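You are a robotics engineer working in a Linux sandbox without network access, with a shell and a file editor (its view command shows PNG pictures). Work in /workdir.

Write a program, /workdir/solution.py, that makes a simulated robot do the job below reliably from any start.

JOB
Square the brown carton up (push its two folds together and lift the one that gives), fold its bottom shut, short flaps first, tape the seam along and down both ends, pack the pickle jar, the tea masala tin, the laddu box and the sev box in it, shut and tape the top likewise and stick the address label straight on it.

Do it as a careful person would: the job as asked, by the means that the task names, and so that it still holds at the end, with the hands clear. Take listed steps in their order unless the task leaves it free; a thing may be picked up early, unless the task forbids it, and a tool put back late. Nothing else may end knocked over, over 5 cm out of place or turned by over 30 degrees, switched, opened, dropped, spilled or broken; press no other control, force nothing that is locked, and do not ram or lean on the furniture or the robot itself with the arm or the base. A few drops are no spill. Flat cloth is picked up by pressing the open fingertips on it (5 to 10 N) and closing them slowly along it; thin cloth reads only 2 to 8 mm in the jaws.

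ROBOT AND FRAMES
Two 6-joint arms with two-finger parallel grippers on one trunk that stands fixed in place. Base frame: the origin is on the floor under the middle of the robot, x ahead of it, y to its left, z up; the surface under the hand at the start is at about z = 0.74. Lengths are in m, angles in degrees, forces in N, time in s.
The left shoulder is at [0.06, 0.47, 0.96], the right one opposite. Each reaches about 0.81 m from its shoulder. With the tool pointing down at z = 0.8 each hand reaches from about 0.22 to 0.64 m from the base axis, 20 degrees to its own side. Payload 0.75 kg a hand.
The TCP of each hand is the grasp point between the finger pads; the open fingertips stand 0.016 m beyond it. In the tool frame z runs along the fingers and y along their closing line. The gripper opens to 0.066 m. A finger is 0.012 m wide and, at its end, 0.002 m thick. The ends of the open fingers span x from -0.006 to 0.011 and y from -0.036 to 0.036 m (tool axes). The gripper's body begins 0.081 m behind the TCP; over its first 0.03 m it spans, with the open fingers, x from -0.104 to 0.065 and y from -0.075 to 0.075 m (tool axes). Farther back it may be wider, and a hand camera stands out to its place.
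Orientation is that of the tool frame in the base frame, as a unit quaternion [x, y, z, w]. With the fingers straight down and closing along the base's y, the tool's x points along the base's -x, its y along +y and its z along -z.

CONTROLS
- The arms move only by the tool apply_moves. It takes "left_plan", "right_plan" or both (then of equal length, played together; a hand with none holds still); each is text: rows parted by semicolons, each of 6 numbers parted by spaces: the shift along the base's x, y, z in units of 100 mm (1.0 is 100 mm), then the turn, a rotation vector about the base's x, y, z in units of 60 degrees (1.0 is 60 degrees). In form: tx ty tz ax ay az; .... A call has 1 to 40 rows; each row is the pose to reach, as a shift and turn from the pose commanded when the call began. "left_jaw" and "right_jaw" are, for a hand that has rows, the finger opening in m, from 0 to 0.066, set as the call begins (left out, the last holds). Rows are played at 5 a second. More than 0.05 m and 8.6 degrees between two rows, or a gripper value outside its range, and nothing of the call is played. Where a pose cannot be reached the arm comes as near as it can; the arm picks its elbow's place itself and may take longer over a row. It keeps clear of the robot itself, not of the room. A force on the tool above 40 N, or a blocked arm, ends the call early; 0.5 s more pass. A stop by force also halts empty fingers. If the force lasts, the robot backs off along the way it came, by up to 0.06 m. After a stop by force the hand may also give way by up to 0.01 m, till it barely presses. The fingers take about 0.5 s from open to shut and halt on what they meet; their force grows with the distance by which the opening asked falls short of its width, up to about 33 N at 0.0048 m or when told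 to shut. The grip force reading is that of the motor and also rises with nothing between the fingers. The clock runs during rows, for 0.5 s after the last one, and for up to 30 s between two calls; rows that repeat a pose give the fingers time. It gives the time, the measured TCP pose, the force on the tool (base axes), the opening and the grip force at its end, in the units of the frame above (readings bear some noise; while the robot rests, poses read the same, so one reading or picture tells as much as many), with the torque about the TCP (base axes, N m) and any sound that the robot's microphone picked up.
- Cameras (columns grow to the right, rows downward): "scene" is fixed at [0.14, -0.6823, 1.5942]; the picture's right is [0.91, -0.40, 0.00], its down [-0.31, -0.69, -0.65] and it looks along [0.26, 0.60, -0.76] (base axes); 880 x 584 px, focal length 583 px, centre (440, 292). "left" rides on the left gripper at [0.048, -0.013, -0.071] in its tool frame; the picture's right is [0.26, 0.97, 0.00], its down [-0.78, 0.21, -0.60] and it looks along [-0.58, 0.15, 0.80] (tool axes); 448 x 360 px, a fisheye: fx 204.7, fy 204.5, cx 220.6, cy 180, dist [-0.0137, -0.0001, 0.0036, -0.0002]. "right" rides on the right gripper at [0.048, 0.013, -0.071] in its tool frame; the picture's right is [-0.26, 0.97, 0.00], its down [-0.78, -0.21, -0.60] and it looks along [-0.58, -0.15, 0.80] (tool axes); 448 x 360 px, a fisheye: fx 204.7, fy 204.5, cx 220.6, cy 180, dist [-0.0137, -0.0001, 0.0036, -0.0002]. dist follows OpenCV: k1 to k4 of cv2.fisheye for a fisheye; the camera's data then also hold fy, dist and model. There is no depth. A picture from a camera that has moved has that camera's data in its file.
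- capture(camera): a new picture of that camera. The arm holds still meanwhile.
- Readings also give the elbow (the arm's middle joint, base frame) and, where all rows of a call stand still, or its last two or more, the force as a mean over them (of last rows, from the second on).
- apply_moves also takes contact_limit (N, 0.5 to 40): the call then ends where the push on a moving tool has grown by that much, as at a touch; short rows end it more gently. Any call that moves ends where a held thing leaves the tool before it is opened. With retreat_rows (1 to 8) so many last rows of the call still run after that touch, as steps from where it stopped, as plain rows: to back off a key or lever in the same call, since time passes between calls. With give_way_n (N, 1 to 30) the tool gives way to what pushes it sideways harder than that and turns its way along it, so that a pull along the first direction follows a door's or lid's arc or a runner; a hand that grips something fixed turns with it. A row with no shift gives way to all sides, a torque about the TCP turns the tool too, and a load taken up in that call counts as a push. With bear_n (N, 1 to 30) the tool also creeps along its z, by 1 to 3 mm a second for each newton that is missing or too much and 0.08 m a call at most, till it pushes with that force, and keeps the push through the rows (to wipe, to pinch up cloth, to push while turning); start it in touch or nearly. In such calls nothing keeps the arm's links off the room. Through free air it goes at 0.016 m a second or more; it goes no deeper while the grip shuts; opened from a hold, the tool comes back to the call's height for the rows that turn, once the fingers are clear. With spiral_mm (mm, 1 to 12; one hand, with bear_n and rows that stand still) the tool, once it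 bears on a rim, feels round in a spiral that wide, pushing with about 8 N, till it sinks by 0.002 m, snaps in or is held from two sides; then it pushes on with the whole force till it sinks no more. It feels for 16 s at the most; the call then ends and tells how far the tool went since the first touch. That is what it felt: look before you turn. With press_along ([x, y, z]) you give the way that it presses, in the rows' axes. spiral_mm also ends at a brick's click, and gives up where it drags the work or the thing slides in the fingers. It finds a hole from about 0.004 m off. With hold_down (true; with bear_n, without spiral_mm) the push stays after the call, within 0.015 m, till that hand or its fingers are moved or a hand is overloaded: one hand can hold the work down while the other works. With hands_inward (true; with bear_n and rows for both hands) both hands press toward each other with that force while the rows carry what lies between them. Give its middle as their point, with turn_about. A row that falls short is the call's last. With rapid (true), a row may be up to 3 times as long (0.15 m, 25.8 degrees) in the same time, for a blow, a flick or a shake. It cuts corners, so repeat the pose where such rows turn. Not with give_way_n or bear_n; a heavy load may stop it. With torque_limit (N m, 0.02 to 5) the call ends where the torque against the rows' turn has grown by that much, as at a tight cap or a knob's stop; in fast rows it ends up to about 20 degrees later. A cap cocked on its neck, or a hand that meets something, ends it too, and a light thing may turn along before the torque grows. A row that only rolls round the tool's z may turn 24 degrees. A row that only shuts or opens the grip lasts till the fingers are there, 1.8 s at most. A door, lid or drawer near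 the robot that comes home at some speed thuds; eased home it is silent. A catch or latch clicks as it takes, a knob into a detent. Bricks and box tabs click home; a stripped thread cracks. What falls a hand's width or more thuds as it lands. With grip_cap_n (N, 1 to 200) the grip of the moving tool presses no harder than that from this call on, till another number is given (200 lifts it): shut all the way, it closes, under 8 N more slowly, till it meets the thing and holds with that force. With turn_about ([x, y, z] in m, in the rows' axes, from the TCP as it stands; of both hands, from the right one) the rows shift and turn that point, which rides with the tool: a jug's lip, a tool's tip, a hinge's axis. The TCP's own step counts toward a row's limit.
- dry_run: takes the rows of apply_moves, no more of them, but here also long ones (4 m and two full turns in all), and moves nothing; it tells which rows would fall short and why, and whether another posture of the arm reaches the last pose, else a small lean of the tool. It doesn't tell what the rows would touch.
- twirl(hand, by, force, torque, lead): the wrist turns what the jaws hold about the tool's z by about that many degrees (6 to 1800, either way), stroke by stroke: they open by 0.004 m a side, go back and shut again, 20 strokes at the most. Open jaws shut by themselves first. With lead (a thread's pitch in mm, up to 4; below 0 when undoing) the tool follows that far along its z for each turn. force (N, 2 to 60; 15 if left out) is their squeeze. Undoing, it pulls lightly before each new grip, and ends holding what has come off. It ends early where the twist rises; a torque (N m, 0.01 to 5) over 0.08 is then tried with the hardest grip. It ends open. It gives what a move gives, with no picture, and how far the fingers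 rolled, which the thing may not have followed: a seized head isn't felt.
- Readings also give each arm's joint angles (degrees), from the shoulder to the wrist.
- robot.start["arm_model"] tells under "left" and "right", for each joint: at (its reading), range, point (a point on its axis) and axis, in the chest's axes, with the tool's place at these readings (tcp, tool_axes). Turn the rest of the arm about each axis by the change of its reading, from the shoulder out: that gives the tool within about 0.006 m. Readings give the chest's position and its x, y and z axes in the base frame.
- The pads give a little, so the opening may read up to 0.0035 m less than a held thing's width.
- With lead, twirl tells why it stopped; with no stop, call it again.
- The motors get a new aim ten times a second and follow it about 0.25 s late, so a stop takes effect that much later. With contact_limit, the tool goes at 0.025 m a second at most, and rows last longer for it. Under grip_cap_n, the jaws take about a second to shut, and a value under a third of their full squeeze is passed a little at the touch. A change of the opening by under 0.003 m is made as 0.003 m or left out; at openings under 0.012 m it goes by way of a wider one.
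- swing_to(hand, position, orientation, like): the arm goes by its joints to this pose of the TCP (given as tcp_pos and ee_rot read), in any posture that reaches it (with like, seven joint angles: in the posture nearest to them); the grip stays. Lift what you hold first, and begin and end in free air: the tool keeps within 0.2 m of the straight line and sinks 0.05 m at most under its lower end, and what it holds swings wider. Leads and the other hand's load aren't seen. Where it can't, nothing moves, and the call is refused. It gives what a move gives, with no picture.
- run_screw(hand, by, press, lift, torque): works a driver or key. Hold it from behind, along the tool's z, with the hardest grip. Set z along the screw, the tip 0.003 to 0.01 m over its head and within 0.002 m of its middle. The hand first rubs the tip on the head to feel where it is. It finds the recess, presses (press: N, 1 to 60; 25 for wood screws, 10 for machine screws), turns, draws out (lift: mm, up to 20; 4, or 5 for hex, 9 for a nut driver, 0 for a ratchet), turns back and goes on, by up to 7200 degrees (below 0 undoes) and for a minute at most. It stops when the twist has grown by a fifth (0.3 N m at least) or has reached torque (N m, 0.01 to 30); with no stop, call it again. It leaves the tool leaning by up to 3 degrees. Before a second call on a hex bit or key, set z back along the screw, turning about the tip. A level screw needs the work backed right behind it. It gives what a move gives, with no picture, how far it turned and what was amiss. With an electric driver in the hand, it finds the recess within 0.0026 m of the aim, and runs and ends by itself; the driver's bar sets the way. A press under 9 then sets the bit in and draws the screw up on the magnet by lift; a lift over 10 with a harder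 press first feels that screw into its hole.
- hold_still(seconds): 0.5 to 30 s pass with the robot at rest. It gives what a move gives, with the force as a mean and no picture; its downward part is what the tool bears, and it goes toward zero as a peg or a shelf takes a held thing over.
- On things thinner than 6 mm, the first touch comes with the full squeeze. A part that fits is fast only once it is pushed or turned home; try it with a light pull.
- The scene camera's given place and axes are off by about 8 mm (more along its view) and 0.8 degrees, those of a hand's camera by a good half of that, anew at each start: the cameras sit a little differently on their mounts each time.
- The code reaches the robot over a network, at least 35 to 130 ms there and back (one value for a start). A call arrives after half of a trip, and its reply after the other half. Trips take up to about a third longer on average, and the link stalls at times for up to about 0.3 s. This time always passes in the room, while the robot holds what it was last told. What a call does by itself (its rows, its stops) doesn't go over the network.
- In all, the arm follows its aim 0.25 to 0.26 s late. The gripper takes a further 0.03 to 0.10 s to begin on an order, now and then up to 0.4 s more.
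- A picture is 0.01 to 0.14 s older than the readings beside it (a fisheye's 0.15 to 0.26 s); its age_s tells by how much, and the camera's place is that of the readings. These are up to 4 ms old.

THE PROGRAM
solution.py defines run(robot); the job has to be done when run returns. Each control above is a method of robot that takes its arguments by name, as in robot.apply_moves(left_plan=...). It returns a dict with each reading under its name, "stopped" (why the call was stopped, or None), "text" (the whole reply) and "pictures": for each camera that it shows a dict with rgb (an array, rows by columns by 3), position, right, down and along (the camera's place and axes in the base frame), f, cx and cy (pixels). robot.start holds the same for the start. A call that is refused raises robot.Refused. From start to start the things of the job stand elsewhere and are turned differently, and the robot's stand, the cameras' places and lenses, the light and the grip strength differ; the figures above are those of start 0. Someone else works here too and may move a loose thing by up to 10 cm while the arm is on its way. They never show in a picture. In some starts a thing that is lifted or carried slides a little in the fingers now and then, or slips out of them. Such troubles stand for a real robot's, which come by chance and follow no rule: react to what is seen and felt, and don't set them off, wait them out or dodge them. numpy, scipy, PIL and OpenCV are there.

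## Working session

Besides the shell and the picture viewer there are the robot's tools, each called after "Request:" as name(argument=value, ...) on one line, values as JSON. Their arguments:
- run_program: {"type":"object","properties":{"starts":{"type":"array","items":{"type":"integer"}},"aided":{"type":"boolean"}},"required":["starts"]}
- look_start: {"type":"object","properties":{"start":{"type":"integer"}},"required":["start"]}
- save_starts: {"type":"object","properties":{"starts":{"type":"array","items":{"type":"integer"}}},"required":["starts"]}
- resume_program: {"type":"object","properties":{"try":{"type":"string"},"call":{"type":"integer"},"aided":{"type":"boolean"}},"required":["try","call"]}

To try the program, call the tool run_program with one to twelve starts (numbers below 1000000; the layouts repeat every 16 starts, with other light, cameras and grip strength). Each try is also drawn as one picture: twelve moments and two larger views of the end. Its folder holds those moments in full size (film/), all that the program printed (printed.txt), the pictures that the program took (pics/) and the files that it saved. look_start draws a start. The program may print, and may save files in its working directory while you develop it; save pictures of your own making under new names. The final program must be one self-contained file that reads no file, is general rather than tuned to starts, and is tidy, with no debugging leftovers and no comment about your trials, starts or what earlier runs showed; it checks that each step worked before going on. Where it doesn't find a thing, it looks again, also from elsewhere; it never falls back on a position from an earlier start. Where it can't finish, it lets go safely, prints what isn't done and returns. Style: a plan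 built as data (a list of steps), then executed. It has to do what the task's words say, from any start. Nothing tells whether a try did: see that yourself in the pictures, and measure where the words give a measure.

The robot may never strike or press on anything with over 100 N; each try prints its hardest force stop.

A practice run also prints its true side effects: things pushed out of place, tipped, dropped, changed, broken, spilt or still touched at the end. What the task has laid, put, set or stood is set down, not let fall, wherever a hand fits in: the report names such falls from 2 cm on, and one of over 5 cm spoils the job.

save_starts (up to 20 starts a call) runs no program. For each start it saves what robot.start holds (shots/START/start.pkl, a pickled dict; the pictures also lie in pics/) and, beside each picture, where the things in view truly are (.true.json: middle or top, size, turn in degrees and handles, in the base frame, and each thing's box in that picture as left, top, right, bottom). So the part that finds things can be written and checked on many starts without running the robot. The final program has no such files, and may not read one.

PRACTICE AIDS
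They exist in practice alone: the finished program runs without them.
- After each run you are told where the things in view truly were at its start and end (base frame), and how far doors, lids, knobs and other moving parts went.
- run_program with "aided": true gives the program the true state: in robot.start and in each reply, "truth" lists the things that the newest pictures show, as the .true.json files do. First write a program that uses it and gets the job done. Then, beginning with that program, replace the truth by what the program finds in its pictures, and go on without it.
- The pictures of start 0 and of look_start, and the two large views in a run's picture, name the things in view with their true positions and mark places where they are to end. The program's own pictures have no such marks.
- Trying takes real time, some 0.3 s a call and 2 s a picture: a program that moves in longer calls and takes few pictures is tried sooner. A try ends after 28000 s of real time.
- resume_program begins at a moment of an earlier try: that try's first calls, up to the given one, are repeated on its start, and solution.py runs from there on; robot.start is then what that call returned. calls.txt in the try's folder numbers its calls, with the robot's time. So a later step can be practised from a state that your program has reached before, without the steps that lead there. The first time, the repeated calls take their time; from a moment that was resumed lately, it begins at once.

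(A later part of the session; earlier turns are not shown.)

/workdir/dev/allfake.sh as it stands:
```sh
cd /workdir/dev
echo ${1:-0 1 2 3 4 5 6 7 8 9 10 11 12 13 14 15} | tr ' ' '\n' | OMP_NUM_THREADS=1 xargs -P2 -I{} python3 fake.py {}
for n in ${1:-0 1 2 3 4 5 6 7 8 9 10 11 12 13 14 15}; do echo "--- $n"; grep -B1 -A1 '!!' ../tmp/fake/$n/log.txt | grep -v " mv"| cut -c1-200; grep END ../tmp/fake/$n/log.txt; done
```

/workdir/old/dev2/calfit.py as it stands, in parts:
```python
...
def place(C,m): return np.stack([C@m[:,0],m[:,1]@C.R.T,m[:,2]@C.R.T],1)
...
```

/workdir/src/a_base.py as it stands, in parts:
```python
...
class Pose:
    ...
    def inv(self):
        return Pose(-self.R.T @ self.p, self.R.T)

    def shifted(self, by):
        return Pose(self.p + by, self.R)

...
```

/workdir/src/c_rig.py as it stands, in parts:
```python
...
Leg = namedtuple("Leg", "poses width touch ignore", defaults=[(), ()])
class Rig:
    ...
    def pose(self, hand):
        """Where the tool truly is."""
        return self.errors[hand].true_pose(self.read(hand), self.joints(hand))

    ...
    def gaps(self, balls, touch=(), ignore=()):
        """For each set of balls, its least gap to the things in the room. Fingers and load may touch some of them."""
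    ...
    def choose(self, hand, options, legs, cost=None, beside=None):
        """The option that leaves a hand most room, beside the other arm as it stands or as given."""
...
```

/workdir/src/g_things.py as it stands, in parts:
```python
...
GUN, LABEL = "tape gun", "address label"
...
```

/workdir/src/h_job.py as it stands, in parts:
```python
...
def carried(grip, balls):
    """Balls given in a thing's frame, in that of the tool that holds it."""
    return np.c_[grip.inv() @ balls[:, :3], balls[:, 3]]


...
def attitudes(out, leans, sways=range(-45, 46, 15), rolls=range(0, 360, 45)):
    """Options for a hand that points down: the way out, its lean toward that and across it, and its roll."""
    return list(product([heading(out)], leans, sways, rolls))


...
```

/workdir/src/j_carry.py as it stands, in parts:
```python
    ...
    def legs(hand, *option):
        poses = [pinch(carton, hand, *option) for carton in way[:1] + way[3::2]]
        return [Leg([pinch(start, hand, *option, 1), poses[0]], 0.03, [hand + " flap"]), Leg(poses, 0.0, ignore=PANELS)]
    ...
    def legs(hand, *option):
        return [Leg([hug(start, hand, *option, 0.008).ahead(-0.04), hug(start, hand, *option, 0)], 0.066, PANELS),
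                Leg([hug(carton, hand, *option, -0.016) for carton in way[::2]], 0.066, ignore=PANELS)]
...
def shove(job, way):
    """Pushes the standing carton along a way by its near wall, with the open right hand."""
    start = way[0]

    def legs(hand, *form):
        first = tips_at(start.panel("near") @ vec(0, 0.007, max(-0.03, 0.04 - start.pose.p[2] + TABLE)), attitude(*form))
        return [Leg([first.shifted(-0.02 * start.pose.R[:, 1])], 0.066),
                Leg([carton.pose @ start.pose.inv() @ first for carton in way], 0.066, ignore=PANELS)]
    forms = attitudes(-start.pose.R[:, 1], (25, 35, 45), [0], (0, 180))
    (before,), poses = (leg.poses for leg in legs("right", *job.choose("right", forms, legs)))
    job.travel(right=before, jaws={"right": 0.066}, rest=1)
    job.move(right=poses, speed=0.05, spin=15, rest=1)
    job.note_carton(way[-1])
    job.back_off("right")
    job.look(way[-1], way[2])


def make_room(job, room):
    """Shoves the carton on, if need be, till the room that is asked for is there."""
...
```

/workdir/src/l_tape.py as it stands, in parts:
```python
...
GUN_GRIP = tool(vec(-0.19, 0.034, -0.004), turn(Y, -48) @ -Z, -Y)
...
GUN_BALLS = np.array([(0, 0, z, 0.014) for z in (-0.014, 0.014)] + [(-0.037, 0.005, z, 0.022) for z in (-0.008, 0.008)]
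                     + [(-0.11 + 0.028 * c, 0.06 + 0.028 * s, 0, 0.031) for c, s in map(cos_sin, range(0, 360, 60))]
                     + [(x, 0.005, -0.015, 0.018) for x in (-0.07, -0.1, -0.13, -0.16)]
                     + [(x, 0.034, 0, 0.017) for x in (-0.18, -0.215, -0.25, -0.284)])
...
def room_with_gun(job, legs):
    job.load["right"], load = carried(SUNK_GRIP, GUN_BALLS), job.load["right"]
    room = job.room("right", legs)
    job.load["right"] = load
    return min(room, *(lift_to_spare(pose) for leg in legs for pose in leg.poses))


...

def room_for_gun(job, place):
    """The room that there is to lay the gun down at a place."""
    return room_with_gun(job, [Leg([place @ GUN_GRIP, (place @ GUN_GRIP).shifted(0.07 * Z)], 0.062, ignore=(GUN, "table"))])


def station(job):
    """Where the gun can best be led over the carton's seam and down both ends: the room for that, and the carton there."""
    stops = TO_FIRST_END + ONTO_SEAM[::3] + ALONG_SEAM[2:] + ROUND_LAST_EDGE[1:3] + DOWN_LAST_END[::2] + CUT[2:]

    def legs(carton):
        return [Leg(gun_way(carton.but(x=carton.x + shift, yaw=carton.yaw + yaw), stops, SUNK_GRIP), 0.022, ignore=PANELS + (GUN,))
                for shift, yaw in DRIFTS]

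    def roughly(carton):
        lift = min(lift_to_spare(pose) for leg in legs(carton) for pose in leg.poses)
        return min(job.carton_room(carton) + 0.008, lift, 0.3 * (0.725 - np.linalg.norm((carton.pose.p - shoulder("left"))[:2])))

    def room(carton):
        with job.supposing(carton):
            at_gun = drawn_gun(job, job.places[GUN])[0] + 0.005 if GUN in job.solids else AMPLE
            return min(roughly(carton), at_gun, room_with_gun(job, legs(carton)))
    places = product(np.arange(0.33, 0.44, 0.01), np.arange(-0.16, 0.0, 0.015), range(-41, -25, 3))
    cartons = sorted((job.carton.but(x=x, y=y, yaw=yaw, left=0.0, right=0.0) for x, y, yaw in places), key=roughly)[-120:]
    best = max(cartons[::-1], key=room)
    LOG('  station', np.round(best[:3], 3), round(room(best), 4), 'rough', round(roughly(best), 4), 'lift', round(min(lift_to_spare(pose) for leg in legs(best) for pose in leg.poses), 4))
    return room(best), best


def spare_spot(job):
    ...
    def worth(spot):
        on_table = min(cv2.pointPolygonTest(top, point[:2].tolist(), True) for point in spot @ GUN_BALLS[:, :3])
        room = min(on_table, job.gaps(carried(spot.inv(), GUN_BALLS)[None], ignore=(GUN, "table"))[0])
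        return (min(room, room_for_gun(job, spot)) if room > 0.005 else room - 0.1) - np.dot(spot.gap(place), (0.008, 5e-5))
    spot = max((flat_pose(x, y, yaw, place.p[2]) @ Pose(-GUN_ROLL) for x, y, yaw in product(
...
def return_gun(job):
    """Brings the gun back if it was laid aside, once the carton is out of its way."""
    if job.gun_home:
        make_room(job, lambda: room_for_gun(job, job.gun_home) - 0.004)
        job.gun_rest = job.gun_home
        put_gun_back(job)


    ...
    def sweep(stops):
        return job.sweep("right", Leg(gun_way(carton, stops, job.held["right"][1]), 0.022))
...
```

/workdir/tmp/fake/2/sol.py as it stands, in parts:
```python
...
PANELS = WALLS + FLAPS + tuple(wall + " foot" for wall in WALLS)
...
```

```bash
cd /workdir; cat src/i_square.py
```

```text
# ---------------------------------------------------------------- squaring up

# The corner's angle, the share of the first squeeze that is kept up there and how far the right hand leads upward.
OPENING = ((8, 1.0, 0.004), (14, 0.85, 0.003), (22, 0.65, 0.002), (30, 0.5, 0.001),
           (42, 0.3, 0.0), (55, 0.15, -0.001), (65, 0.1, -0.003), (74, 0.08, -0.006))


class Folds:
    """Poses of the hands at the two folds of the lying carton: shut fingers on the left, one pad on the right."""

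    def __init__(self, carton, shift=0.0):
        self.first = carton
        self.frame = flat_pose(carton.x, carton.y, carton.yaw) @ Pose(X * (shift - self.middle(carton.corner)))

    @staticmethod
    def middle(corner):
        return (LENGTH + WIDTH * cos_sin(corner)[0]) / 2

    def carton(self, corner):
        x, y, _ = self.frame @ (X * self.middle(corner))
        return self.first.but(x=x, y=y, corner=corner)

    def hand(self, hand, option, corner, push, rise, shut=False):
        """A hand that is swayed along the fold leads with the lowest corner of its tip."""
        across, sway, flip, lean = option
        c, s = cos_sin(corner)
        if hand == "left":
            tip, offset = vec(push, across, 0.0032), 0.002
        else:
            span = vec(LENGTH + WIDTH * c, 0, WIDTH * s)
            tip, offset = span - push * unit(span) + vec(0, across, BOARD), -0.002 if shut else 0.033
            lean += 19 * ramp(corner, 25, 90)
        R = turn(X, sway) @ turn(Y, -SIDE[hand] * lean) @ turn(Z, 12 * np.sign(sway) * SIDE[hand])
        tip = tip + rise * Z + R @ vec(-offset, 0.006 * np.sign(sway), 0)
        return self.frame @ tool(tip, R @ -Z, R @ X * flip).ahead(-0.016)


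def up_the_wall(corner):
    """The push and the rise that put the left tip against the middle of the left wall."""
    c, s = cos_sin(corner)
    return 0.06 * c - BOARD / s, 0.06 * s


def plan_opening(job, carton):
    """The room that the hands have at the folds, how they are to stand there and how far to slide the open carton."""
    def worth(shift):
        folds = Folds(carton, shift)
        return min(0.03, *(job.carton_room(folds.carton(a)) for a in (74, 134))) - 0.1 * abs(folds.carton(90).y) - 0.02 * shift
    shift = max(np.linspace(0, 0.14, 15), key=worth)
    folds, slid = Folds(carton), Folds(carton, shift)

    def legs(hand, *option):
        poses = [folds.hand(hand, option, carton.corner, -0.015, rise) for rise in (0.06, 0.001)]
        poses += [folds.hand(hand, option, corner, 0, 0) for corner in (carton.corner, 40, 74)]
        poses += [slid.hand(hand, option, corner, *(up_the_wall(corner) if hand == "left" else (0, 0)))
                  for corner in (74, 98, 130)[:2 + (hand == "right")]]
        return [Leg(poses, 0.066 * (hand == "right"), PANELS + ("table",))]

    def cost(across, sway, flip, lean):
        return 1e-4 * abs(sway) + 0.05 * abs(across) + (0.002 + 0.001 * abs(sway)) * (lean == 27)
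    pairs = product(*(job.ranked(hand, list(product(np.linspace(-0.032, 0.032, 5), range(-30, 31, 15), (-1, 1), leans)), legs, cost)
                      for hand, leans in zip(HANDS, ((32, 27), [11]))))
    best = dict(zip(HANDS, max(pairs, key=lambda pair: sum(min(worth, 0.004) + 0.1 * worth for worth, _ in pair)
                               - 2 * (pair[0][1][0] - pair[1][1][0]) ** 2)))
    LOG('  open', round(shift, 3), [(round(b[0], 4), b[1], explain(job, h, legs(h, *b[1]))) for h, b in best.items()])
    return min(worth for worth, _ in best.values()), {hand: best[hand][1] for hand in HANDS}, shift


def shove_flat(job, distance):
    """Pushes the lying carton that far along its length with shut fingers."""
    hand = "left" if distance > 0 else "right"
    start, folds = job.carton.corner, Folds(job.carton)

    def legs(hand, *option):
        places = ((-0.016, 0.06), (-0.016, 0), (abs(distance) - 0.002, 0), (abs(distance) - 0.014, 0.06))
        poses = [folds.hand(hand, option, start, push, rise - 0.003 * (hand == "right"), True) for push, rise in places]
        return [Leg(poses, 0.0, PANELS + ("table",))]
    job.park(other(hand))
    options = product(np.linspace(-0.1, 0.1, 7), (-20, 0, 20), (-1, 1), (20, 8, -4))
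    option = job.choose(hand, options, legs, lambda across, sway, flip, lean: 0.1 * abs(across) + 1e-4 * (abs(sway) + 20 - lean))
    above, down, there, away = legs(hand, *option)[0].poses
    job.travel(**{hand: above}, jaws={hand: 0.0}, rest=2)
    job.confirm_carton(hand)
    job.move(**{hand: down.shifted(0.012 * Z)}, speed=0.08, rest=1)
    job.move(**{hand: [down, there]}, speed=0.04, rest=1, free=False)
    job.move(**{hand: away}, speed=0.1)
    job.look(Folds(job.carton, distance).carton(start), job.carton)


def make_room(job):
    """Shoves the lying carton till both hands have room at its folds. Returns the plan for opening it."""
    for _ in range(3):
        plans = {}
        for distance in (0, -0.02, 0.02, -0.035, 0.035, -0.05, 0.05):
            carton = Folds(job.carton, distance).carton(job.carton.corner)
            if not distance or job.carton_room(carton) > min(0.005, job.carton_room(job.carton)):
                plans[distance] = plan_opening(job, carton)
                if plans[distance][0] > (0.005 if distance else -0.003):
                    break
        distance = max(plans, key=lambda distance: plans[distance][0] + 0.004 * (distance == 0))
        if not distance and plans[0][0] > CRAMPED:
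            return plans[0][1:]
        if distance:
            shove_flat(job, distance)
    raise Failure("the hands have no room at the folds")


class Opening:
    """The two hands at the folds. seat is where their readings put the folds, lag how far their orders have to lead."""

    def __init__(self, job, options):
        self.job, self.options, self.start, self.folds = job, options, job.carton.corner, Folds(job.carton)
        self.along = self.folds.frame.R[:, 0]
        self.seat, self.lag = ({hand: np.zeros(3) for hand in HANDS} for _ in range(2))

    def at(self, hand, corner, push, rise, share=0.0):
        return self.folds.hand(hand, self.options[hand], corner, push, rise).shifted(self.seat[hand] + share * self.lag[hand])

    def both(self, push, rise):
        return {hand: self.at(hand, self.start, push, rise, 1.0) for hand in HANDS}

    def miss(self, hand, corner, rise=0.0):
        return self.job.pose(hand).p - self.at(hand, corner, 0, rise).p

    def slack(self, corner):
        """How much nearer to each other the hands are than the folds would be at that corner."""
        return (self.miss("left", corner) - self.miss("right", corner)) @ self.along

    def feel_heights(self):
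        """Touches the table beside the left fold, and the top of the right fold, which tips down on the table."""
        job, spots = self.job, {"left": (-0.016, -0.0012), "right": (0.012, -0.0005)}

        def above(height, hands=HANDS):
            return {hand: self.at(hand, self.start, spots[hand][0], spots[hand][1] + height) for hand in hands}
        job.move(**above(0.012), speed=0.08, rest=1)
        for depth in np.linspace(0.001, 0.011, 5):
            hands = [hand for hand in HANDS if job.force(hand)[2] < 8]
            if hands:
                job.move(**above(-depth, hands), speed=0.04, rest=1, free=False)
        self.seat = {hand: self.miss(hand, self.start, spots[hand][1])[2] * Z for hand in HANDS}
        LOG('  level', [round(self.seat[h][2], 4) for h in HANDS], job.fold_offset)
        self.seat["right"] += job.fold_offset * Z
        job.move(**above(0.014), speed=0.06)

    def come_near(self):
        """Sets the tips just before the folds, on the level of their hinges."""
        for _ in range(4):
            self.job.move(**self.both(-0.016, 0.01), speed=0.06, rest=1)
            self.job.move(**self.both(-0.014, 0.001), speed=0.03, rest=1)
            self.job.move(**self.both(-0.005, 0.0), speed=0.03, rest=1, free=False)
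            misses = {hand: self.miss(hand, self.start)[2] for hand in HANDS}
            LOG('  misses', np.round(list(misses.values()), 4))
            if abs(misses["right"]) < 0.0012 and misses["left"] < 0.0018 and self.job.force("left")[2] < 9:
                return
            self.lag["right"] -= 0.8 * misses["right"] * Z
            self.lag["left"] -= (0.8 * misses["left"] if self.job.force("left")[2] < 9 else -0.0015) * Z

    def squeeze(self):
        """Pushes the folds hard together; once the pad bears, it lifts a little. Returns whether it has a hold."""
        job, rise = self.job, 0.0
        for step in range(14):
            job.move(left=self.at("left", self.start, 0, 0, 1.0), right=self.at("right", self.start, 0, rise, 1.0),
                     speed=0.04, rest=1, free=False)
            force, misses = job.force("right") @ self.along, {"left": self.miss("left", self.start),
                                                             "right": self.miss("right", self.start, rise)}
            LOG('  squeeze', round(force, 1), round(self.slack(self.start), 4), [(m @ self.folds.frame.R * 1000).round(1) for m in misses.values()])
            if self.slack(self.start) > 0.016:
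                return False
            if force > 21:
                break
            if np.linalg.norm(job.force("left")) < min(force + 6, 24):
                self.lag["left"] -= 0.7 * misses["left"]
            self.lag["right"] -= 0.6 * (misses["right"] - misses["right"] @ self.along * self.along) + 0.006 * self.along
            rise += 0.002 * (force > 8)
        for hand, miss in misses.items():
            self.seat[hand] += miss @ self.along * self.along
            self.lag[hand] -= miss @ self.along * self.along
        return True

    def follow(self, rows, **manner):
        self.job.move(left=[self.at("left", corner, 0, 0, share) for corner, share, _ in rows],
                      right=[self.at("right", corner, 0, rise, share) for corner, share, rise in rows],
                      speed=0.04, rest=1, free=False, **manner)

    def lift(self):
        """Takes the right fold up and round till the carton is all but square."""
        if self.start < 6:
            self.feel_heights()
        self.come_near()
        if self.start >= 6:
            self.lag = {hand: self.lag[hand] + SIDE[hand] * 0.016 * self.along for hand in HANDS}
        elif not self.squeeze():
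            self.job.fold_offset -= 0.0025
            raise Failure("the pad went over the fold")
        rows = [row for row in OPENING if row[0] > self.start]
        first = [row for row in rows if row[0] <= 30] or rows[:1]
        self.follow(first)
        slack = self.slack(first[-1][0])
        LOG('  opened', round(slack, 4), self.miss("right", first[-1][0]).round(4))
        if not -0.0065 < slack < 0.011:
            self.job.fold_offset += 0.002 if slack < 0 else -0.0015
            if slack < 0:
                self.follow([(corner, 0.2, 0.0) for corner in np.linspace(first[-1][0], self.start + 1, 4)[1:]])
            raise Failure("the fold did not give")
        if len(rows) > len(first):
            self.follow(rows[len(first):], contact_limit=22)


def open_flat(job):
    """Pushes the folds together and lifts the right one till the carton leans the other way."""
    options, shift = make_room(job)
    opening = Opening(job, options)
    job.travel(**opening.both(-0.015, 0.06), jaws={"left": 0.0, "right": 0.066}, rest=2)
    job.confirm_carton(*HANDS)
    opening = Opening(job, options)
    opening.lift()
    at = opening.at
    job.move(left=[at("left", 74, -0.003, 0.012), at("left", 74, *up_the_wall(74))], speed=0.05, free=False)
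    opening.folds = Folds(job.carton, shift)
    corners = (74, 82, 90, 98)
    job.move(left=[at("left", corner, *up_the_wall(corner)) for corner in corners],
             right=[at("right", corner, 0.001, -0.006) for corner in corners], speed=0.05, rest=1, free=False)
    job.note_carton(opening.folds.carton(98))
    job.move(left=at("left", 98, -0.035, 0.085), speed=0.1)
    job.park("left")
    job.move(right=[at("right", corner, 0, -0.006) for corner in np.linspace(104, 128, 5)], speed=0.04, free=False)
    job.wait(6)
    job.move(right=[at("right", corner, 0, rise) for corner, rise in ((120, 0), (110, 0), (100, 0), (92, 0.003), (88, 0.04))],
             speed=0.05, rest=1)
    job.look(opening.folds.carton(88), opening.folds.carton(25))


def set_corners(job, seconds):
    """Leans the lying carton well past square with a fingertip on top, so that it springs back to square."""
    carton, folds = job.carton, Folds(job.carton)

    def at(corner, sink, lean, sway, flip):
        tip = vec(0.175, 0, BOARD) + (WIDTH + BOARD - sink) * vec(cos_sin(corner)[0], 0, cos_sin(corner)[1])
        return folds.frame @ tool(tip, turn(X, sway) @ turn(Y, lean) @ -Z, Y * flip).ahead(-0.016)

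    def legs(hand, *option):
        return [Leg([at(*place, *option) for place in ((carton.corner, -0.03), (110, -0.04), (134, 0))], 0.0, PANELS)]
    options = list(product((24, 12, 36, 0), (0, 15, 30), (1, -1)))
    choices = {hand: job.ranked(hand, options, legs, lambda lean, sway, flip: 2e-4 * (abs(lean - 24) + sway))[0] for hand in HANDS}
    LOG('  corners', choices)
    hand = "right" if choices["right"][0] > CRAMPED else "left"
    option = choices[hand][1]
    job.park(other(hand))
    job.travel(**{hand: at(carton.corner, -0.03, *option)}, jaws={hand: 0.0}, rest=1)
    job.move(**{hand: at(carton.corner, -0.008, *option)}, speed=0.05, rest=1)
    job.move(**{hand: [at(corner, 0.004, *option) for corner in np.linspace(carton.corner, 134, 8)]}, speed=0.05, free=False)
    job.wait(seconds)
    job.move(**{hand: [at(corner, 0, *option) for corner in np.linspace(134, 115, 4)] + [at(110, -0.04, *option)]}, speed=0.06)
    job.look(folds.carton(90))


def square_up(job):
    if job.carton.corner < 65:
        open_flat(job)
    for seconds in (5, 12, 25):
        if 65 <= job.carton.corner < 87:
            set_corners(job, seconds)
    if abs(job.carton.corner - 90) > 6:
        raise Failure("the carton isn't square")
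```

```bash
cd /workdir/dev; sed -i 's/make_room/clear_folds/g' ../src/i_square.py; time bash allfake.sh "2 6"; for n in 2 6; do grep -v " mv\|vantage" ../tmp/fake/$n/log.txt | cut -c1-220 | sed -n '/== 4/,$p'; done
```

```text
--- 2
== END [431] sim 850 real 80
--- 6
== END [414] sim 786 real 72
== 4 clear the place for taping [70] sim 126 real 11
  station [  0.35  -0.07 -29.  ] -0.0094 rough -0.0091 lift -0.0091
  station [  0.34  -0.13 -32.  ] 0.0171 rough 0.0171 lift 0.0171
  spare [ 0.6   -0.41   0.769] 30 0.014 from [ 0.476 -0.17   0.769] top [[ 0.24 -0.62]] [[0.9 0. ]]
  draw 0.0125 10
  grip [ 0.  0. -3.  0. -5. -0.] 1.0 0.022
== 5 bring the carton to the tape gun for its bottom [90] sim 165 real 21
  station [  0.34  -0.13 -32.  ] 0.0171 rough 0.0171 lift 0.0171
  choose carrying 0.0127 [((0.0127), (20, 1, -0.015, 0.016), ''), ((0.019), (-10, -1, 0, 0.016), '')]
== 6 fold the bottom's short flaps [102] sim 185 real 25
  choose push_flaps 0.0104 [((0.0104), ((148.0), 25, 0, 135), ''), ((0.0113), ((-32.0), 15, 0, 45), '')]
== 7 fold the bottom's long flaps [111] sim 201 real 28
  choose fold_long_flaps 0.0009 [((0.0179), (-68, 1, -0.088, 0.022), ''), ((0.0009), (24, 15, 1, -0.01), '<4 L0@2 ball38 far flap>')]
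  choose push_long_flap right 0.0196 (0.035, (-122.0), 5, 15, 180) 
  choose push_long_flap left 0.0135 (-0.06, (58.0000), 5, 45, 180) 
== 8 tape the bottom [130] sim 247 real 34
  draw 0.0175 0
  grip [-0.  0. -3. -0. -5.  0.] 1.0 0.022
  grip [-0.  0. -3.  0. -5. -0.] 1.0 0.022
  choose tape_seam left 0.0182 (-0.03, (148.0), 50, 0, 180) 
  choose tape_seam left 0.0136 (0.0, (58.0), 55, 0, 180) 
  grip [-0.  0. -3.  0. -5. -0.] 1.0 0.022
== 9 tip the carton over [167] sim 345 real 36
  choose hugging -0.1127 [((-0.1127), (55, 45, 1), '<-584 L1 joints [  27.   18.   11.  -45.   33. -177.]..[ 88.  74.  95.  61. 107. 176.]>'), ((0.017), (55, 35, 1), '')]
  choose hugging -0.1027 [((-0.1027), (55, 25, 1), '<-420 L1 joints [ 27.  13.  21. -65.  12. -91.]..[ 90.  74. 109.  64.  90. 178.]>'), ((0.0171), (55, 35, 1), '')]
  choose hugging 0.0067 [((0.0067), (55, 35, -1), ''), ((0.0171), (55, 35, 1), '')]
  choose hugging 0.0115 [((0.0115), (55, 40, -1), ''), ((0.0172), (55, 35, 1), '')]
  choose hugging 0.0165 [((0.0165), (50, 35, -1), ''), ((0.0173), (55, 35, 1), '')]
  choose hugging -0.1154 [((-0.1154), (55, 50, -1), '<-21 L1 joints [ 27.  16.  11. -40.  36.  -4.]..[ 82.  78.  98.  66. 116. 101.]>'), ((0.0172), (55, 35, 1), '')]
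  choose hugging -0.1182 [((-0.1182), (55, 50, -1), '<-21 L1 joints [ 27.  14.  11. -40.  33.  -4.]..[ 80.  78. 101.  66. 116. 105.]>'), ((0.0158), (45, 30, 1), '')]
  choose hugging -0.1174 [((-0.1174), (55, 50, -1), '<-21 L1 joints [ 27.  12.  11. -39.  32.  -5.]..[ 79.  78. 103.  66. 116. 109.]>'), ((-0.0037), (45, 40, 1), '<0 L0 joints [  25.   60.   25.   48.   92. -107.]..[  28
  choose hugging -0.1278 [((-0.1183), (55, 50, -1), '<-21 L1 joints [ 27.  10.  11. -39.  29.  -5.]..[ 77.  78. 106.  66. 116. 114.]>'), ((-0.1278), (45, 50, 1), '<-25 L0 joints [ 31.  70.  11.  40. 104. -97.]..[ 34.  72
  choose hugging 0.0115 [((0.0115), (55, 40, -1), ''), ((0.0172), (55, 35, 1), '')]
  shove (382 -62 -32.0 th90.0 n90 f90 l90 r90 R0) 0.0076
  choose hugging 0.0115 [((0.0115), (55, 40, -1), ''), ((0.0172), (55, 35, 1), '')]
  choose hugging -0.1127 [((-0.1127), (55, 45, 1), '<-584 L1 joints [  27.   18.   11.  -45.   33. -177.]..[ 88.  74.  95.  61. 107. 176.]>'), ((0.017), (55, 35, 1), '')]
  choose shove right -0.0006 ((-122.0), 25, 0, 180) <0 L0 joints [ 45.   1. 140.  22.  15. -33.]..[ 45.   1. 140.  22.  15. -33.]>
  choose hugging 0.0115 [((0.0115), (55, 40, -1), ''), ((0.0172), (55, 35, 1), '')]
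  choose hugging 0.0115 [((0.0115), (55, 40, -1), ''), ((0.0172), (55, 35, 1), '')]
== 10 stand it on its bottom [184] sim 373 real 48
  choose carrying 0.0072 [((0.01), (40, 1, 0, 0.016), ''), ((0.0072), (-40, -1, 0, 0.016), '')]
  choose carrying 0.0072 [((0.01), (40, 1, 0, 0.016), ''), ((0.0072), (-40, -1, 0, 0.016), '')]
== 11 spread the short flaps [196] sim 392 real 53
  choose push_flaps 0.019 [((0.0193), ((90.0), 20, -30, 225), ''), ((0.019), ((-90.0), 0, 0, 180), '')]
== 12 spread the long flaps [205] sim 403 real 55
  choose push_flaps 0.0179 [((0.0189), ((3.508354649267438e-15), 10, 45, 315), ''), ((0.0179), ((-180.0), 30, 0, 180), '')]
== 13 pack the pickle jar [214] sim 415 real 56
  choose pack left 0.0007 (0, 0, 180) <2 L1@1 ball11 left flap>
== 14 pack the tea masala tin [231] sim 439 real 57
  choose pack left -0.0008 (0, 0, 180) <0 L1@1 ball11 left flap>
== 15 pack the laddu box [247] sim 461 real 58
  choose pack left -0.0005 (180, 0, 180) <1 L1@1 ball3 right flap>
== 16 pack the sev box [263] sim 491 real 58
  choose pack left 0.0074 (0, 0, 180) 
== 17 see that all is packed [279] sim 515 real 59
== 18 raise the long flaps [284] sim 521 real 59
  choose push_flaps 0.0193 [((0.0196), ((3.508354649267438e-15), -15, 30, 315), ''), ((0.0193), ((-180.0), 25, 15, 270), '')]
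== 19 raise the short flaps [293] sim 533 real 61
  choose push_flaps 0.0199 [((0.0199), ((90.0), -5, 0, 225), ''), ((0.0199), ((-90.0), 5, 0, 135), '')]
== 20 bring the carton to the tape gun for its top [302] sim 542 real 63
  station [  0.36  -0.13 -35.  ] 0.0129 rough 0.0129 lift 0.0129
  choose carrying 0.0166 [((0.0166), (20, 1, 0, 0.016), ''), ((0.0189), (-10, -1, 0, 0.016), '')]
== 21 fold the top's short flaps [314] sim 559 real 67
  choose push_flaps 0.008 [((0.0195), ((145.0), 25, 0, 135), ''), ((0.008), ((-35.0), 15, 0, 45), '')]
== 22 fold the top's long flaps [323] sim 575 real 69
  choose fold_long_flaps -0.0005 [((0.0056), (-68, 1, -0.088, 0.022), ''), ((-0.0005), (24, 15, 1, -0.01), '<3 L0@2 ball20 near flap>')]
  choose push_long_flap right 0.0195 (0.035, (-125.0000), 5, 15, 180) 
  choose push_long_flap left 0.0099 (-0.06, (55.0), 35, 30, 90) 
== 23 tape the top [342] sim 627 real 75
  draw 0.0175 0
  grip [ 0. -0. -3.  0. -5. -0.] 1.0 0.022
  grip [-0. -0. -3.  0. -5. -0.] 1.0 0.022
  choose tape_seam left 0.0181 (-0.03, (145.0), 50, 0, 180) 
  choose tape_seam left 0.0126 (-0.04, (55.0), 55, 0, 180) 
  grip [ 0.  0. -3.  0. -5. -0.] 1.0 0.022
== 24 put the tape gun back [379] sim 722 real 76
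  shove (410 -1 -7.0 th90.0 n90 f90 l90 r90 R0) -0.0052
  choose shove right 0.001 ((-125.0000), 45, 0, 0) <5 L0@0 ball35 trunk>
  shove (413 29 -7.0 th90.0 n90 f90 l90 r90 R0) -0.002
  draw 0.0175 0
  grip [ 0.  0. -3.  0. -5. -0.] 1.0 0.022
== 25 stick the label on [401] sim 774 real 78
  choose take_label right 0.0126 (<sol.Pose object at 0x7f113ccd5790>, 40, 30, True) 
  choose lay_label right 0.0151 [<sol.Pose object at 0x7f113ccdee70>] 
  choose lay_label left 0.0182 ((83.0), 25, 0, 270) 
== 26 press the label down [423] sim 831 real 79
  choose smooth_label right 0.0162 ((-7.0), -20, 0, 0) 
== 27 take the hands away [430] sim 848 real 80
== END [431] sim 850 real 80
== 4 clear the place for taping [56] sim 92 real 7
  station [  0.39  -0.13 -38.  ] -0.0002 rough 0.0029 lift 0.0029
  station [  0.39   -0.145 -38.   ] 0.0053 rough 0.0053 lift 0.0053
  spare [ 0.5   -0.3    0.769] 0 0.0114 from [ 0.529 -0.272  0.769] top [[ 0.3  -0.62]] [[0.9 0. ]]
  draw 0.0172 0
  grip [ 0.  0. -3. -0. -5.  0.] 1.0 0.022
== 5 bring the carton to the tape gun for its bottom [75] sim 118 real 16
  station [  0.39   -0.145 -38.   ] 0.0053 rough 0.0053 lift 0.0053
  choose carrying 0.0023 [((0.0023), (30, 1, -0.015, 0.016), ''), ((0.019), (-10, -1, 0, 0.016), '')]
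  narrow route
== 6 fold the bottom's short flaps [87] sim 138 real 20
  choose push_flaps 0.0105 [((0.0105), ((142.0), 25, 0, 135), ''), ((0.0112), ((-38.0), 15, 0, 45), '')]
== 7 fold the bottom's long flaps [96] sim 156 real 22
  choose fold_long_flaps 0.0008 [((0.0177), (-68, 1, -0.088, 0.022), ''), ((0.0008), (24, 15, 1, -0.01), '<4 L0@2 ball38 far flap>')]
  choose push_long_flap right 0.0196 (0.035, (-128.0), 5, 15, 180) 
  choose push_long_flap left 0.0163 (-0.045, (52.0), 35, 45, 315) 
== 8 tape the bottom [115] sim 202 real 28
  draw 0.013 5
  grip [ 0.  0. -3. -0. -5. -0.] 1.0 0.022
  grip [-0.  0. -3.  0. -5.  0.] 1.0 0.022
  choose tape_seam left 0.0186 (-0.03, (142.0), 50, 0, 180) 
  choose tape_seam left 0.008 (-0.04, (67.0), 55, 0, 180) 
  grip [-0.  0. -3.  0. -5.  0.] 1.0 0.022
== 9 tip the carton over [151] sim 292 real 30
  choose hugging -0.1102 [((-0.1102), (55, 50, -1), '<-21 L1 joints [ 27.  24.  11. -39.  40.  -2.]..[ 82.  78.  85.  66. 116.  81.]>'), ((0.017), (55, 35, 1), '')]
  choose hugging 0.0022 [((0.0022), (55, 35, -1), '<4 L1 joints [ 26.  18.  34. -56.  24.  -8.]..[ 83.  65.  98.  59.  92. 101.]>'), ((0.0171), (55, 35, 1), '')]
  choose hugging 0.0106 [((0.0106), (55, 35, -1), ''), ((0.0172), (55, 35, 1), '')]
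  choose hugging 0.0128 [((0.0128), (50, 35, -1), ''), ((0.0173), (55, 35, 1), '')]
  choose hugging 0.0172 [((0.0172), (50, 35, -1), ''), ((0.0174), (55, 35, 1), '')]
  choose hugging -0.1123 [((-0.1123), (55, 45, 1), '<-584 L1 joints [  27.   19.   11.  -45.   33. -176.]..[ 79.  74.  95.  61. 107. 176.]>'), ((0.0173), (55, 35, 1), '')]
  choose hugging -0.1169 [((-0.1169), (55, 45, 1), '<-582 L1 joints [  27.   17.   11.  -45.   32. -176.]..[ 77.  74.  97.  61. 107. 176.]>'), ((0.0114), (45, 35, 1), '')]
  choose hugging -0.1184 [((-0.1184), (55, 50, -1), '<-21 L1 joints [ 27.  17.  11. -40.  36.  -4.]..[ 74.  78.  96.  66. 116.  99.]>'), ((-0.1126), (45, 50, 1), '<-19 L1 joints [  26.   51.   11.   26.   91. -101.]..[ 3
  choose hugging -0.1405 [((-0.1212), (55, 50, -1), '<-21 L1 joints [ 27.  15.  11. -40.  34.  -4.]..[ 72.  78.  99.  66. 116. 104.]>'), ((-0.1405), (45, 50, 1), '<-38 L0 joints [ 26.  70.  11.  40. 103. -97.]..[ 28.  73
  choose hugging 0.0106 [((0.0106), (55, 35, -1), ''), ((0.0172), (55, 35, 1), '')]
  shove (421 -106 -38.0 th90.0 n90 f90 l90 r90 R0) 0.0085
  choose hugging 0.0106 [((0.0106), (55, 35, -1), ''), ((0.0172), (55, 35, 1), '')]
  choose hugging -0.1102 [((-0.1102), (55, 50, -1), '<-21 L1 joints [ 27.  24.  11. -39.  40.  -2.]..[ 82.  78.  85.  66. 116.  81.]>'), ((0.017), (55, 35, 1), '')]
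  choose shove right 0.0017 ((-128.0), 25, 0, 180) <2 L0 joints [ 39.   5. 136.  19.  16. -30.]..[ 39.   5. 136.  19.  16. -30.]>
  choose hugging 0.0106 [((0.0106), (55, 35, -1), ''), ((0.0172), (55, 35, 1), '')]
  choose hugging 0.0106 [((0.0106), (55, 35, -1), ''), ((0.0172), (55, 35, 1), '')]
== 10 stand it on its bottom [168] sim 319 real 42
  choose carrying 0.0072 [((0.01), (40, 1, 0, 0.016), ''), ((0.0072), (-40, -1, 0, 0.016), '')]
  choose carrying 0.0072 [((0.01), (40, 1, 0, 0.016), ''), ((0.0072), (-40, -1, 0, 0.016), '')]
== 11 spread the short flaps [180] sim 338 real 47
  choose push_flaps 0.019 [((0.0193), ((90.0), 20, -30, 225), ''), ((0.019), ((-90.0), 0, 0, 180), '')]
== 12 spread the long flaps [189] sim 349 real 48
  choose push_flaps 0.0179 [((0.0189), ((3.508354649267438e-15), 10, 45, 315), ''), ((0.0179), ((-180.0), 30, 0, 180), '')]
== 13 pack the pickle jar [198] sim 361 real 49
  choose pack left 0.0007 (0, 0, 180) <2 L1@1 ball11 left flap>
== 14 pack the tea masala tin [215] sim 385 real 50
  choose pack left -0.0008 (0, 0, 180) <0 L1@1 ball11 left flap>
== 15 pack the laddu box [231] sim 409 real 51
  choose pack left -0.0005 (180, 0, 180) <1 L1@1 ball3 right flap>
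== 16 pack the sev box [247] sim 438 real 52
  choose pack left 0.0074 (180, 0, 180) 
== 17 see that all is packed [263] sim 467 real 52
== 18 raise the long flaps [268] sim 473 real 53
  choose push_flaps 0.0193 [((0.0196), ((3.508354649267438e-15), -15, 30, 315), ''), ((0.0193), ((-180.0), 25, 15, 270), '')]
== 19 raise the short flaps [277] sim 485 real 54
  choose push_flaps 0.0199 [((0.0199), ((90.0), -5, 0, 225), ''), ((0.0199), ((-90.0), 5, 0, 135), '')]
== 20 bring the carton to the tape gun for its top [286] sim 494 real 56
  station [  0.39   -0.145 -38.   ] 0.0053 rough 0.0053 lift 0.0053
  choose carrying 0.0086 [((0.0086), (30, 1, -0.015, 0.016), ''), ((0.0189), (-10, -1, 0, 0.016), '')]
== 21 fold the top's short flaps [298] sim 512 real 60
  choose push_flaps 0.008 [((0.0195), ((142.0), 25, 0, 135), ''), ((0.008), ((-38.0), 15, 0, 45), '')]
== 22 fold the top's long flaps [307] sim 528 real 62
  choose fold_long_flaps -0.0005 [((0.0176), (-68, -1, -0.088, 0.022), ''), ((-0.0005), (24, 15, 1, -0.01), '<3 L0@2 ball20 near flap>')]
  choose push_long_flap right 0.0199 (0.035, (-128.0), 15, 0, 180) 
  choose push_long_flap left 0.0135 (-0.045, (52.0), 35, 45, 270) 
== 23 tape the top [327] sim 580 real 68
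  draw 0.0155 0
  grip [-0.  0. -3. -0. -5.  0.] 1.0 0.022
  grip [-0.  0. -3. -0. -5.  0.] 1.0 0.022
  choose tape_seam left 0.0183 (-0.03, (142.0), 50, 0, 180) 
  choose tape_seam left 0.0078 (-0.04, (67.0), 55, 0, 180) 
  grip [-0.  0. -3. -0. -5.  0.] 1.0 0.022
== 24 put the tape gun back [363] sim 668 real 69
  shove (421 -106 -38.0 th90.0 n90 f90 l90 r90 R0) 0.0085
  choose shove right 0.015 ((-128.0), 45, 0, 0) 
  draw 0.0155 0
  grip [ 0.  0. -3. -0. -5.  0.] 1.0 0.022
== 25 stick the label on [384] sim 706 real 70
  choose take_label right 0.0161 (<sol.Pose object at 0x7fa976ef8b90>, 70, 30, True) 
  choose lay_label right 0.0166 [<sol.Pose object at 0x7fa973bbd3d0>] 
  choose lay_label left 0.0018 ((52.0), 25, 40, 0) <4 L0 other arm>
== 26 press the label down [406] sim 764 real 72
  choose smooth_label right 0.018 ((-38.0), 0, 0, 0) 
== 27 take the hands away [413] sim 783 real 72
== END [414] sim 786 real 72
real	1m20.356s
user	2m31.867s
sys	0m0.167s
```

```bash
cd /workdir/dev; cat > /tmp/e.py <<'E'
import sys; sys.path.insert(0,'/workdir/dev'); from ed import sub
sub('l_tape.py','''def room_for_gun(job, place):
    """The room that there is to lay the gun down at a place."""
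    return room_with_gun(job, [Leg([place @ GUN_GRIP, (place @ GUN_GRIP).shifted(0.07 * Z)], 0.062, ignore=(GUN, "table"))])
''','''def gun_leg(place):
    """The hand's way as it lays the gun down at a place."""
    return Leg([(place @ GUN_GRIP).shifted(0.07 * Z), place @ GUN_GRIP], 0.062, ignore=(GUN, "table"))
''')
sub('l_tape.py','room_for_gun(job, spot))','room_with_gun(job, [gun_leg(spot)]))')
sub('l_tape.py','''        make_room(job, lambda: room_for_gun(job, job.gun_home) - 0.004)
''','''        balls = np.r_[carried(job.gun_home.inv(), GUN_BALLS), job.sweep("right", gun_leg(job.gun_home))[-1]][None]
        make_room(job, lambda: job.gaps(balls, ignore=set(job.solids) - set(PANELS))[0] - 0.008)
''')
sub('l_tape.py','0.3 * (0.725 -','0.3 * (0.74 -')
sub('l_tape.py','np.arange(-0.16, 0.0, 0.015)','np.arange(-0.175, -0.02, 0.015)')
sub('j_carry.py','''    forms = attitudes(-start.pose.R[:, 1], (25, 35, 45), [0], (0, 180))
    (before,), poses = (leg.poses for leg in legs("right", *job.choose("right", forms, legs)))''','''    forms = attitudes(-start.pose.R[:, 1], (25, 35, 45), (-25, 0, 25), (0, 180))
    form = job.choose("right", forms, legs, lambda azimuth, lean, sway, roll: 2e-4 * abs(sway))
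    (before,), poses = (leg.poses for leg in legs("right", *form))''')
E
python3 /tmp/e.py; cat > summ.sh <<'E'
for n in ${1:-0 1 2 3 4 5 6 7 8 9 10 11 12 13 14 15}; do echo "--- $n"; python3 - $n <<'P'
import sys,re
step=''
for l in open(f'/workdir/tmp/fake/{sys.argv[1]}/log.txt'):
    if l.startswith('=='): step=l.split()[1]
    m=re.match(r'  choose (\w+) (?:left |right )?(-?[\d.e-]+)',l)
    if m and float(m[2])<0.004 and m[1] not in ('hugging','pack','vantage') and not (m[1]=='fold_long_flaps' and float(m[2])>-0.001): print(step,l[9:].rstrip()[:170])
    elif re.match(r'  (station|spare|shove|narrow)|!!|== END',l) or l.startswith('  draw') and float(l.split()[1])<0.005: print(step,l.rstrip()[:130])
P
done
E
time bash allfake.sh >/dev/null; bash summ.sh
```

```text
--- 0
4   station [  0.38   -0.145 -38.   ] 0.0111 rough 0.0111 lift 0.0111
5   station [  0.38   -0.145 -38.   ] 0.0111 rough 0.0111 lift 0.0111
9   shove (411 -106 -38.0 th90.0 n90 f90 l90 r90 R0) 0.0085
20   station [  0.38   -0.145 -38.   ] 0.0111 rough 0.0111 lift 0.0111
END == END [383] sim 725 real 65
--- 1
3 carrying -0.0005 [((0.0049), (40, 1, 0, 0.016), ''), ((-0.0005), (-30, -1, -0.015, 0.016), '<4 L0@0 ball38 trunk>')]
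4   station [  0.35   -0.115 -32.   ] 0.0085 rough 0.0085 lift 0.0085
5   station [  0.35   -0.115 -32.   ] 0.0085 rough 0.0085 lift 0.0085
9   shove (376 -73 -32.0 th90.0 n90 f90 l90 r90 R0) 0.0085
20   station [  0.36  -0.13 -35.  ] 0.0126 rough 0.0129 lift 0.0129
25 take_label right 0.0034 (<sol.Pose object at 0x7fa5960e5e50>, 45, 38, True)
25 lay_label left 0.0015 ((55.0), 25, 40, 0) <4 L0 other arm>
END == END [385] sim 728 real 66
--- 2
3 carrying 0.0005 [((0.0005), (40, 1, 0, 0.016), '<4 L0@1 ball39 trunk>'), ((0.0156), (-20, -1, 0, 0.016), '')]
4   station [  0.35  -0.07 -29.  ] -0.0094 rough -0.0091 lift -0.0091
4   station [  0.35   -0.145 -35.   ] 0.018 rough 0.018 lift 0.0212
4   spare [ 0.6   -0.41   0.769] 30 0.014 from [ 0.476 -0.17   0.769] top [[ 0.24 -0.62]] [[0.9 0. ]]
5   station [  0.35   -0.145 -35.   ] 0.018 rough 0.018 lift 0.0212
9   shove (396 -79 -35.0 th90.0 n90 f90 l90 r90 R0) 0.0076
20   station [  0.36  -0.13 -35.  ] 0.0129 rough 0.0129 lift 0.0129
24   shove (410 -1 -7.0 th90.0 n90 f90 l90 r90 R0) 0.0058
END == END [431] sim 841 real 78
--- 3
4   station [  0.33  -0.13 -32.  ] 0.0177 rough 0.0218 lift 0.0218
5   station [  0.33  -0.13 -32.  ] 0.0177 rough 0.0218 lift 0.0218
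9   shove (372 -62 -32.0 th90.0 n90 f90 l90 r90 R0) 0.0076
20   station [  0.36  -0.13 -35.  ] 0.0129 rough 0.0129 lift 0.0129
END == END [373] sim 701 real 67
--- 4
3 carrying -0.0158 [((-0.0158), (30, 1, 0.03, 0.016), '<-10 L0@1 ball38 trunk>'), ((-0.0072), (-30, -1, -0.015, 0.016), '<-2 L0@0 ball38 trunk>')]
3 carrying -0.0046 [((-0.0046), (50, 1, 0.015, 0.007), '<2 L0@1 ball3 far flap>'), ((0.0067), (-50, -1, 0.015, 0.016), '')]
4   station [  0.33  -0.1  -29.  ] 0.0091 rough 0.0091 lift 0.0091
5   station [  0.33  -0.1  -29.  ] 0.0091 rough 0.0091 lift 0.0091
9   shove (354 -56 -29.0 th90.0 n90 f90 l90 r90 R0) 0.0085
20   station [  0.34   -0.115 -35.   ] 0.0015 rough 0.0032 lift 0.0041
22 fold_long_flaps -0.0075 [((-0.0075), (-68, 1, -0.088, 0.022), '<-5 L2@0 ball23 trunk>'), ((-0.0005), (24, 15, 1, -0.01), '<3 L0@2 ball20 near flap>')]
23   draw -0.0003 10
END == END [384] sim 726 real 69
--- 5
3 carrying 0.001 [((0.002), (40, 1, 0, 0.016), '<5 L1 joints [ 39.  17.  36. -68.  53.  47.]..[ 77.  52. 106.  29. 122. 130.]>'), ((0.001), (-40, -1, 0, 0.016), '<4 L1 join
4   station [  0.35  -0.13 -32.  ] 0.0115 rough 0.0115 lift 0.0115
5   station [  0.35  -0.13 -32.  ] 0.0115 rough 0.0115 lift 0.0115
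9   shove (392 -62 -32.0 th90.0 n90 f90 l90 r90 R0) 0.0076
20   station [  0.36  -0.13 -35.  ] 0.0129 rough 0.0129 lift 0.0129
25   narrow route
END == END [384] sim 727 real 68
--- 6
4   station [  0.39  -0.13 -38.  ] -0.0002 rough 0.0029 lift 0.0029
4   station [  0.39  -0.16 -41.  ] 0.0086 rough 0.0086 lift 0.0114
4   spare [ 0.66  -0.5    0.769] 30 0.0071 from [ 0.529 -0.272  0.769] top [[ 0.3  -0.62]] [[0.9 0. ]]
5   station [  0.39  -0.16 -41.  ] 0.0086 rough 0.0086 lift 0.0114
5 carrying -0.1 [((-0.1), (30, 1, 0, 0.016), '<-0 L1 joints [40. 42. 24. 20. 91. 43.]..[ 57.  56.  51.  30. 110. 109.]>'), ((0.019), (-10, -1, 0, 0.016), '')]
5 !! [76] attempt 0 Failure('the hands have no room to carry the carton') [('bring_to_tape', 2041), ('carry', 1664)]
--- 7
3 carrying -0.0061 [((0.0049), (40, 1, 0, 0.016), ''), ((-0.0061), (-30, -1, -0.015, 0.016), '<-2 L0@0 ball38 trunk>')]
4   station [  0.34   -0.145 -32.   ] 0.0179 rough 0.0193 lift 0.0199
5   station [  0.34   -0.145 -32.   ] 0.0179 rough 0.0193 lift 0.0199
9   shove (382 -77 -32.0 th90.0 n90 f90 l90 r90 R0) 0.0076
20   station [  0.36  -0.13 -35.  ] 0.0129 rough 0.0129 lift 0.0129
END == END [384] sim 723 real 70
--- 8
3 carrying 0.0 [((0.0049), (40, 1, 0, 0.016), ''), ((0.0), (-30, -1, -0.015, 0.016), '<5 L0@0 ball38 trunk>')]
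4   station [  0.33   -0.085 -29.   ] 0.0039 rough 0.0039 lift 0.0055
4   station [  0.35   -0.145 -35.   ] 0.018 rough 0.018 lift 0.0212
4   spare [ 0.56  -0.45   0.769] 30 0.0148 from [ 0.491 -0.244  0.769] top [[ 0.25 -0.62]] [[0.9 0. ]]
5   station [  0.35   -0.145 -35.   ] 0.018 rough 0.018 lift 0.0212
9   shove (396 -79 -35.0 th90.0 n90 f90 l90 r90 R0) 0.0076
20   station [  0.36  -0.13 -35.  ] 0.0129 rough 0.0129 lift 0.0129
24   shove (397 -59 -20.0 th90.0 n90 f90 l90 r90 R0) 0.0076
END == END [427] sim 820 real 78
--- 9
3 carrying -0.0135 [((-0.0135), (30, 1, 0.03, 0.016), '<-8 L0@1 ball38 trunk>'), ((0.0085), (-30, -1, 0.015, 0.016), '')]
3 carrying -0.0047 [((-0.0047), (50, 1, 0.015, 0.007), '<2 L0@1 ball3 far flap>'), ((0.0151), (-30, -1, 0, 0.016), '')]
4   station [  0.35  -0.13 -35.  ] 0.0108 rough 0.0132 lift 0.0132
5   station [  0.35  -0.13 -35.  ] 0.0108 rough 0.0132 lift 0.0132
9   shove (379 -89 -35.0 th90.0 n90 f90 l90 r90 R0) 0.0085
20   station [  0.36  -0.13 -35.  ] 0.009 rough 0.009 lift 0.0129
25 take_label right -0.0094 (<sol.Pose object at 0x7ffa3f2e8cb0>, -70, 30, False) <2 L0@1 ball23 tape gun>
END == END [383] sim 722 real 69
--- 10
3 carrying -0.0176 [((-0.0176), (40, 1, 0, 0.016), '<-15 L0@1 ball38 trunk>'), ((0.0054), (-40, -1, 0, 0.016), '')]
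3 carrying -0.0045 [((-0.0045), (50, 1, 0.015, 0.007), '<2 L0@1 ball3 far flap>'), ((0.0108), (-50, -1, 0.015, 0.007), '')]
4   station [  0.33  -0.13 -32.  ] 0.0098 rough 0.0218 lift 0.0218
5   station [  0.33  -0.13 -32.  ] 0.0098 rough 0.0218 lift 0.0218
8   draw 0.0048 0
9   shove (372 -62 -32.0 th90.0 n90 f90 l90 r90 R0) 0.0076
20   station [  0.36   -0.145 -35.   ] 0.0098 rough 0.0155 lift 0.0155
23   draw 0.0048 0
END == END [384] sim 720 real 67
--- 11
4   station [  0.34   -0.145 -35.   ] 0.0184 rough 0.0193 lift 0.0215
5   station [  0.34   -0.145 -35.   ] 0.0184 rough 0.0193 lift 0.0215
9   shove (386 -79 -35.0 th90.0 n90 f90 l90 r90 R0) 0.0076
15   narrow route
20   station [  0.36  -0.13 -35.  ] 0.0129 rough 0.0129 lift 0.0129
END == END [381] sim 713 real 65
--- 12
4   station [  0.34   -0.085 -29.   ] -0.009 rough 0.0001 lift 0.0001
4   station [  0.35   -0.145 -35.   ] 0.018 rough 0.018 lift 0.0212
4   spare [ 0.54  -0.41   0.769] 30 0.0144 from [ 0.478 -0.177  0.769] top [[ 0.24 -0.62]] [[0.9 0. ]]
5   station [  0.35   -0.145 -35.   ] 0.018 rough 0.018 lift 0.0212
9   shove (396 -79 -35.0 th90.0 n90 f90 l90 r90 R0) 0.0076
20   station [  0.36  -0.13 -35.  ] 0.0129 rough 0.0129 lift 0.0129
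24   shove (410 -1 -7.0 th90.0 n90 f90 l90 r90 R0) 0.0058
24 shove right -0.003 ((-125.0000), 25, 25, 180) <4 L0@0 ball8 address label>
END == END [425] sim 809 real 72
--- 13
3 carrying -0.0095 [((-0.0095), (30, 1, 0.03, 0.016), '<-4 L0@1 ball38 trunk>'), ((0.0015), (-40, -1, 0.015, 0.016), '')]
3 carrying -0.0005 [((-0.0005), (50, 1, 0, 0.016), '<2 L0@1 ball4 far flap>'), ((0.0106), (-50, -1, 0.015, 0.007), '')]
4   station [  0.36   -0.145 -35.   ] 0.0139 rough 0.0139 lift 0.0155
5   station [  0.36   -0.145 -35.   ] 0.0139 rough 0.0139 lift 0.0155
9   shove (406 -79 -35.0 th90.0 n90 f90 l90 r90 R0) 0.0076
20   station [  0.37   -0.145 -38.   ] 0.0127 rough 0.0127 lift 0.0127
END == END [384] sim 717 real 68
--- 14
3 carrying 0.0005 [((0.0154), (30, 1, 0, 0.016), ''), ((0.0005), (-30, -1, -0.015, 0.016), '<5 L1 joints [ 41.  21.  34. -65.  66.  47.]..[ 79.  51.  90.  22. 117. 129.]>')
4   station [  0.39  -0.13 -38.  ] -0.0124 rough -0.0036 lift 0.0029
4   station [  0.4   -0.16 -41.  ] 0.0072 rough 0.0072 lift 0.0087
4   spare [ 0.66  -0.38   0.769] 30 0.0152 from [ 0.552 -0.214  0.769] top [[ 0.32 -0.62]] [[0.9 0. ]]
5   station [  0.4   -0.16 -41.  ] 0.0072 rough 0.0072 lift 0.0087
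5 carrying -0.1032 [((-0.1032), (30, 1, 0, 0.016), '<-3 L1 joints [40. 42. 11. 20. 96. 43.]..[ 56.  63.  51.  30. 110. 111.]>'), ((0.019), (-10, -1, 0, 0.016), '')]
5 !! [88] attempt 0 Failure('the hands have no room to carry the carton') [('bring_to_tape', 2041), ('carry', 1664)]
--- 15
3 carrying -0.0059 [((0.0049), (40, 1, 0, 0.016), ''), ((-0.0059), (-30, -1, -0.015, 0.016), '<-1 L0@0 ball38 trunk>')]
4   station [  0.33   -0.145 -35.   ] 0.0184 rough 0.0205 lift 0.021
5   station [  0.33   -0.145 -35.   ] 0.0184 rough 0.0205 lift 0.021
9   shove (376 -79 -35.0 th90.0 n90 f90 l90 r90 R0) 0.0076
20   station [  0.36  -0.13 -35.  ] 0.0129 rough 0.0129 lift 0.0129
END == END [383] sim 717 real 74
real	9m0.156s
user	16m57.325s
sys	0m1.230s
```

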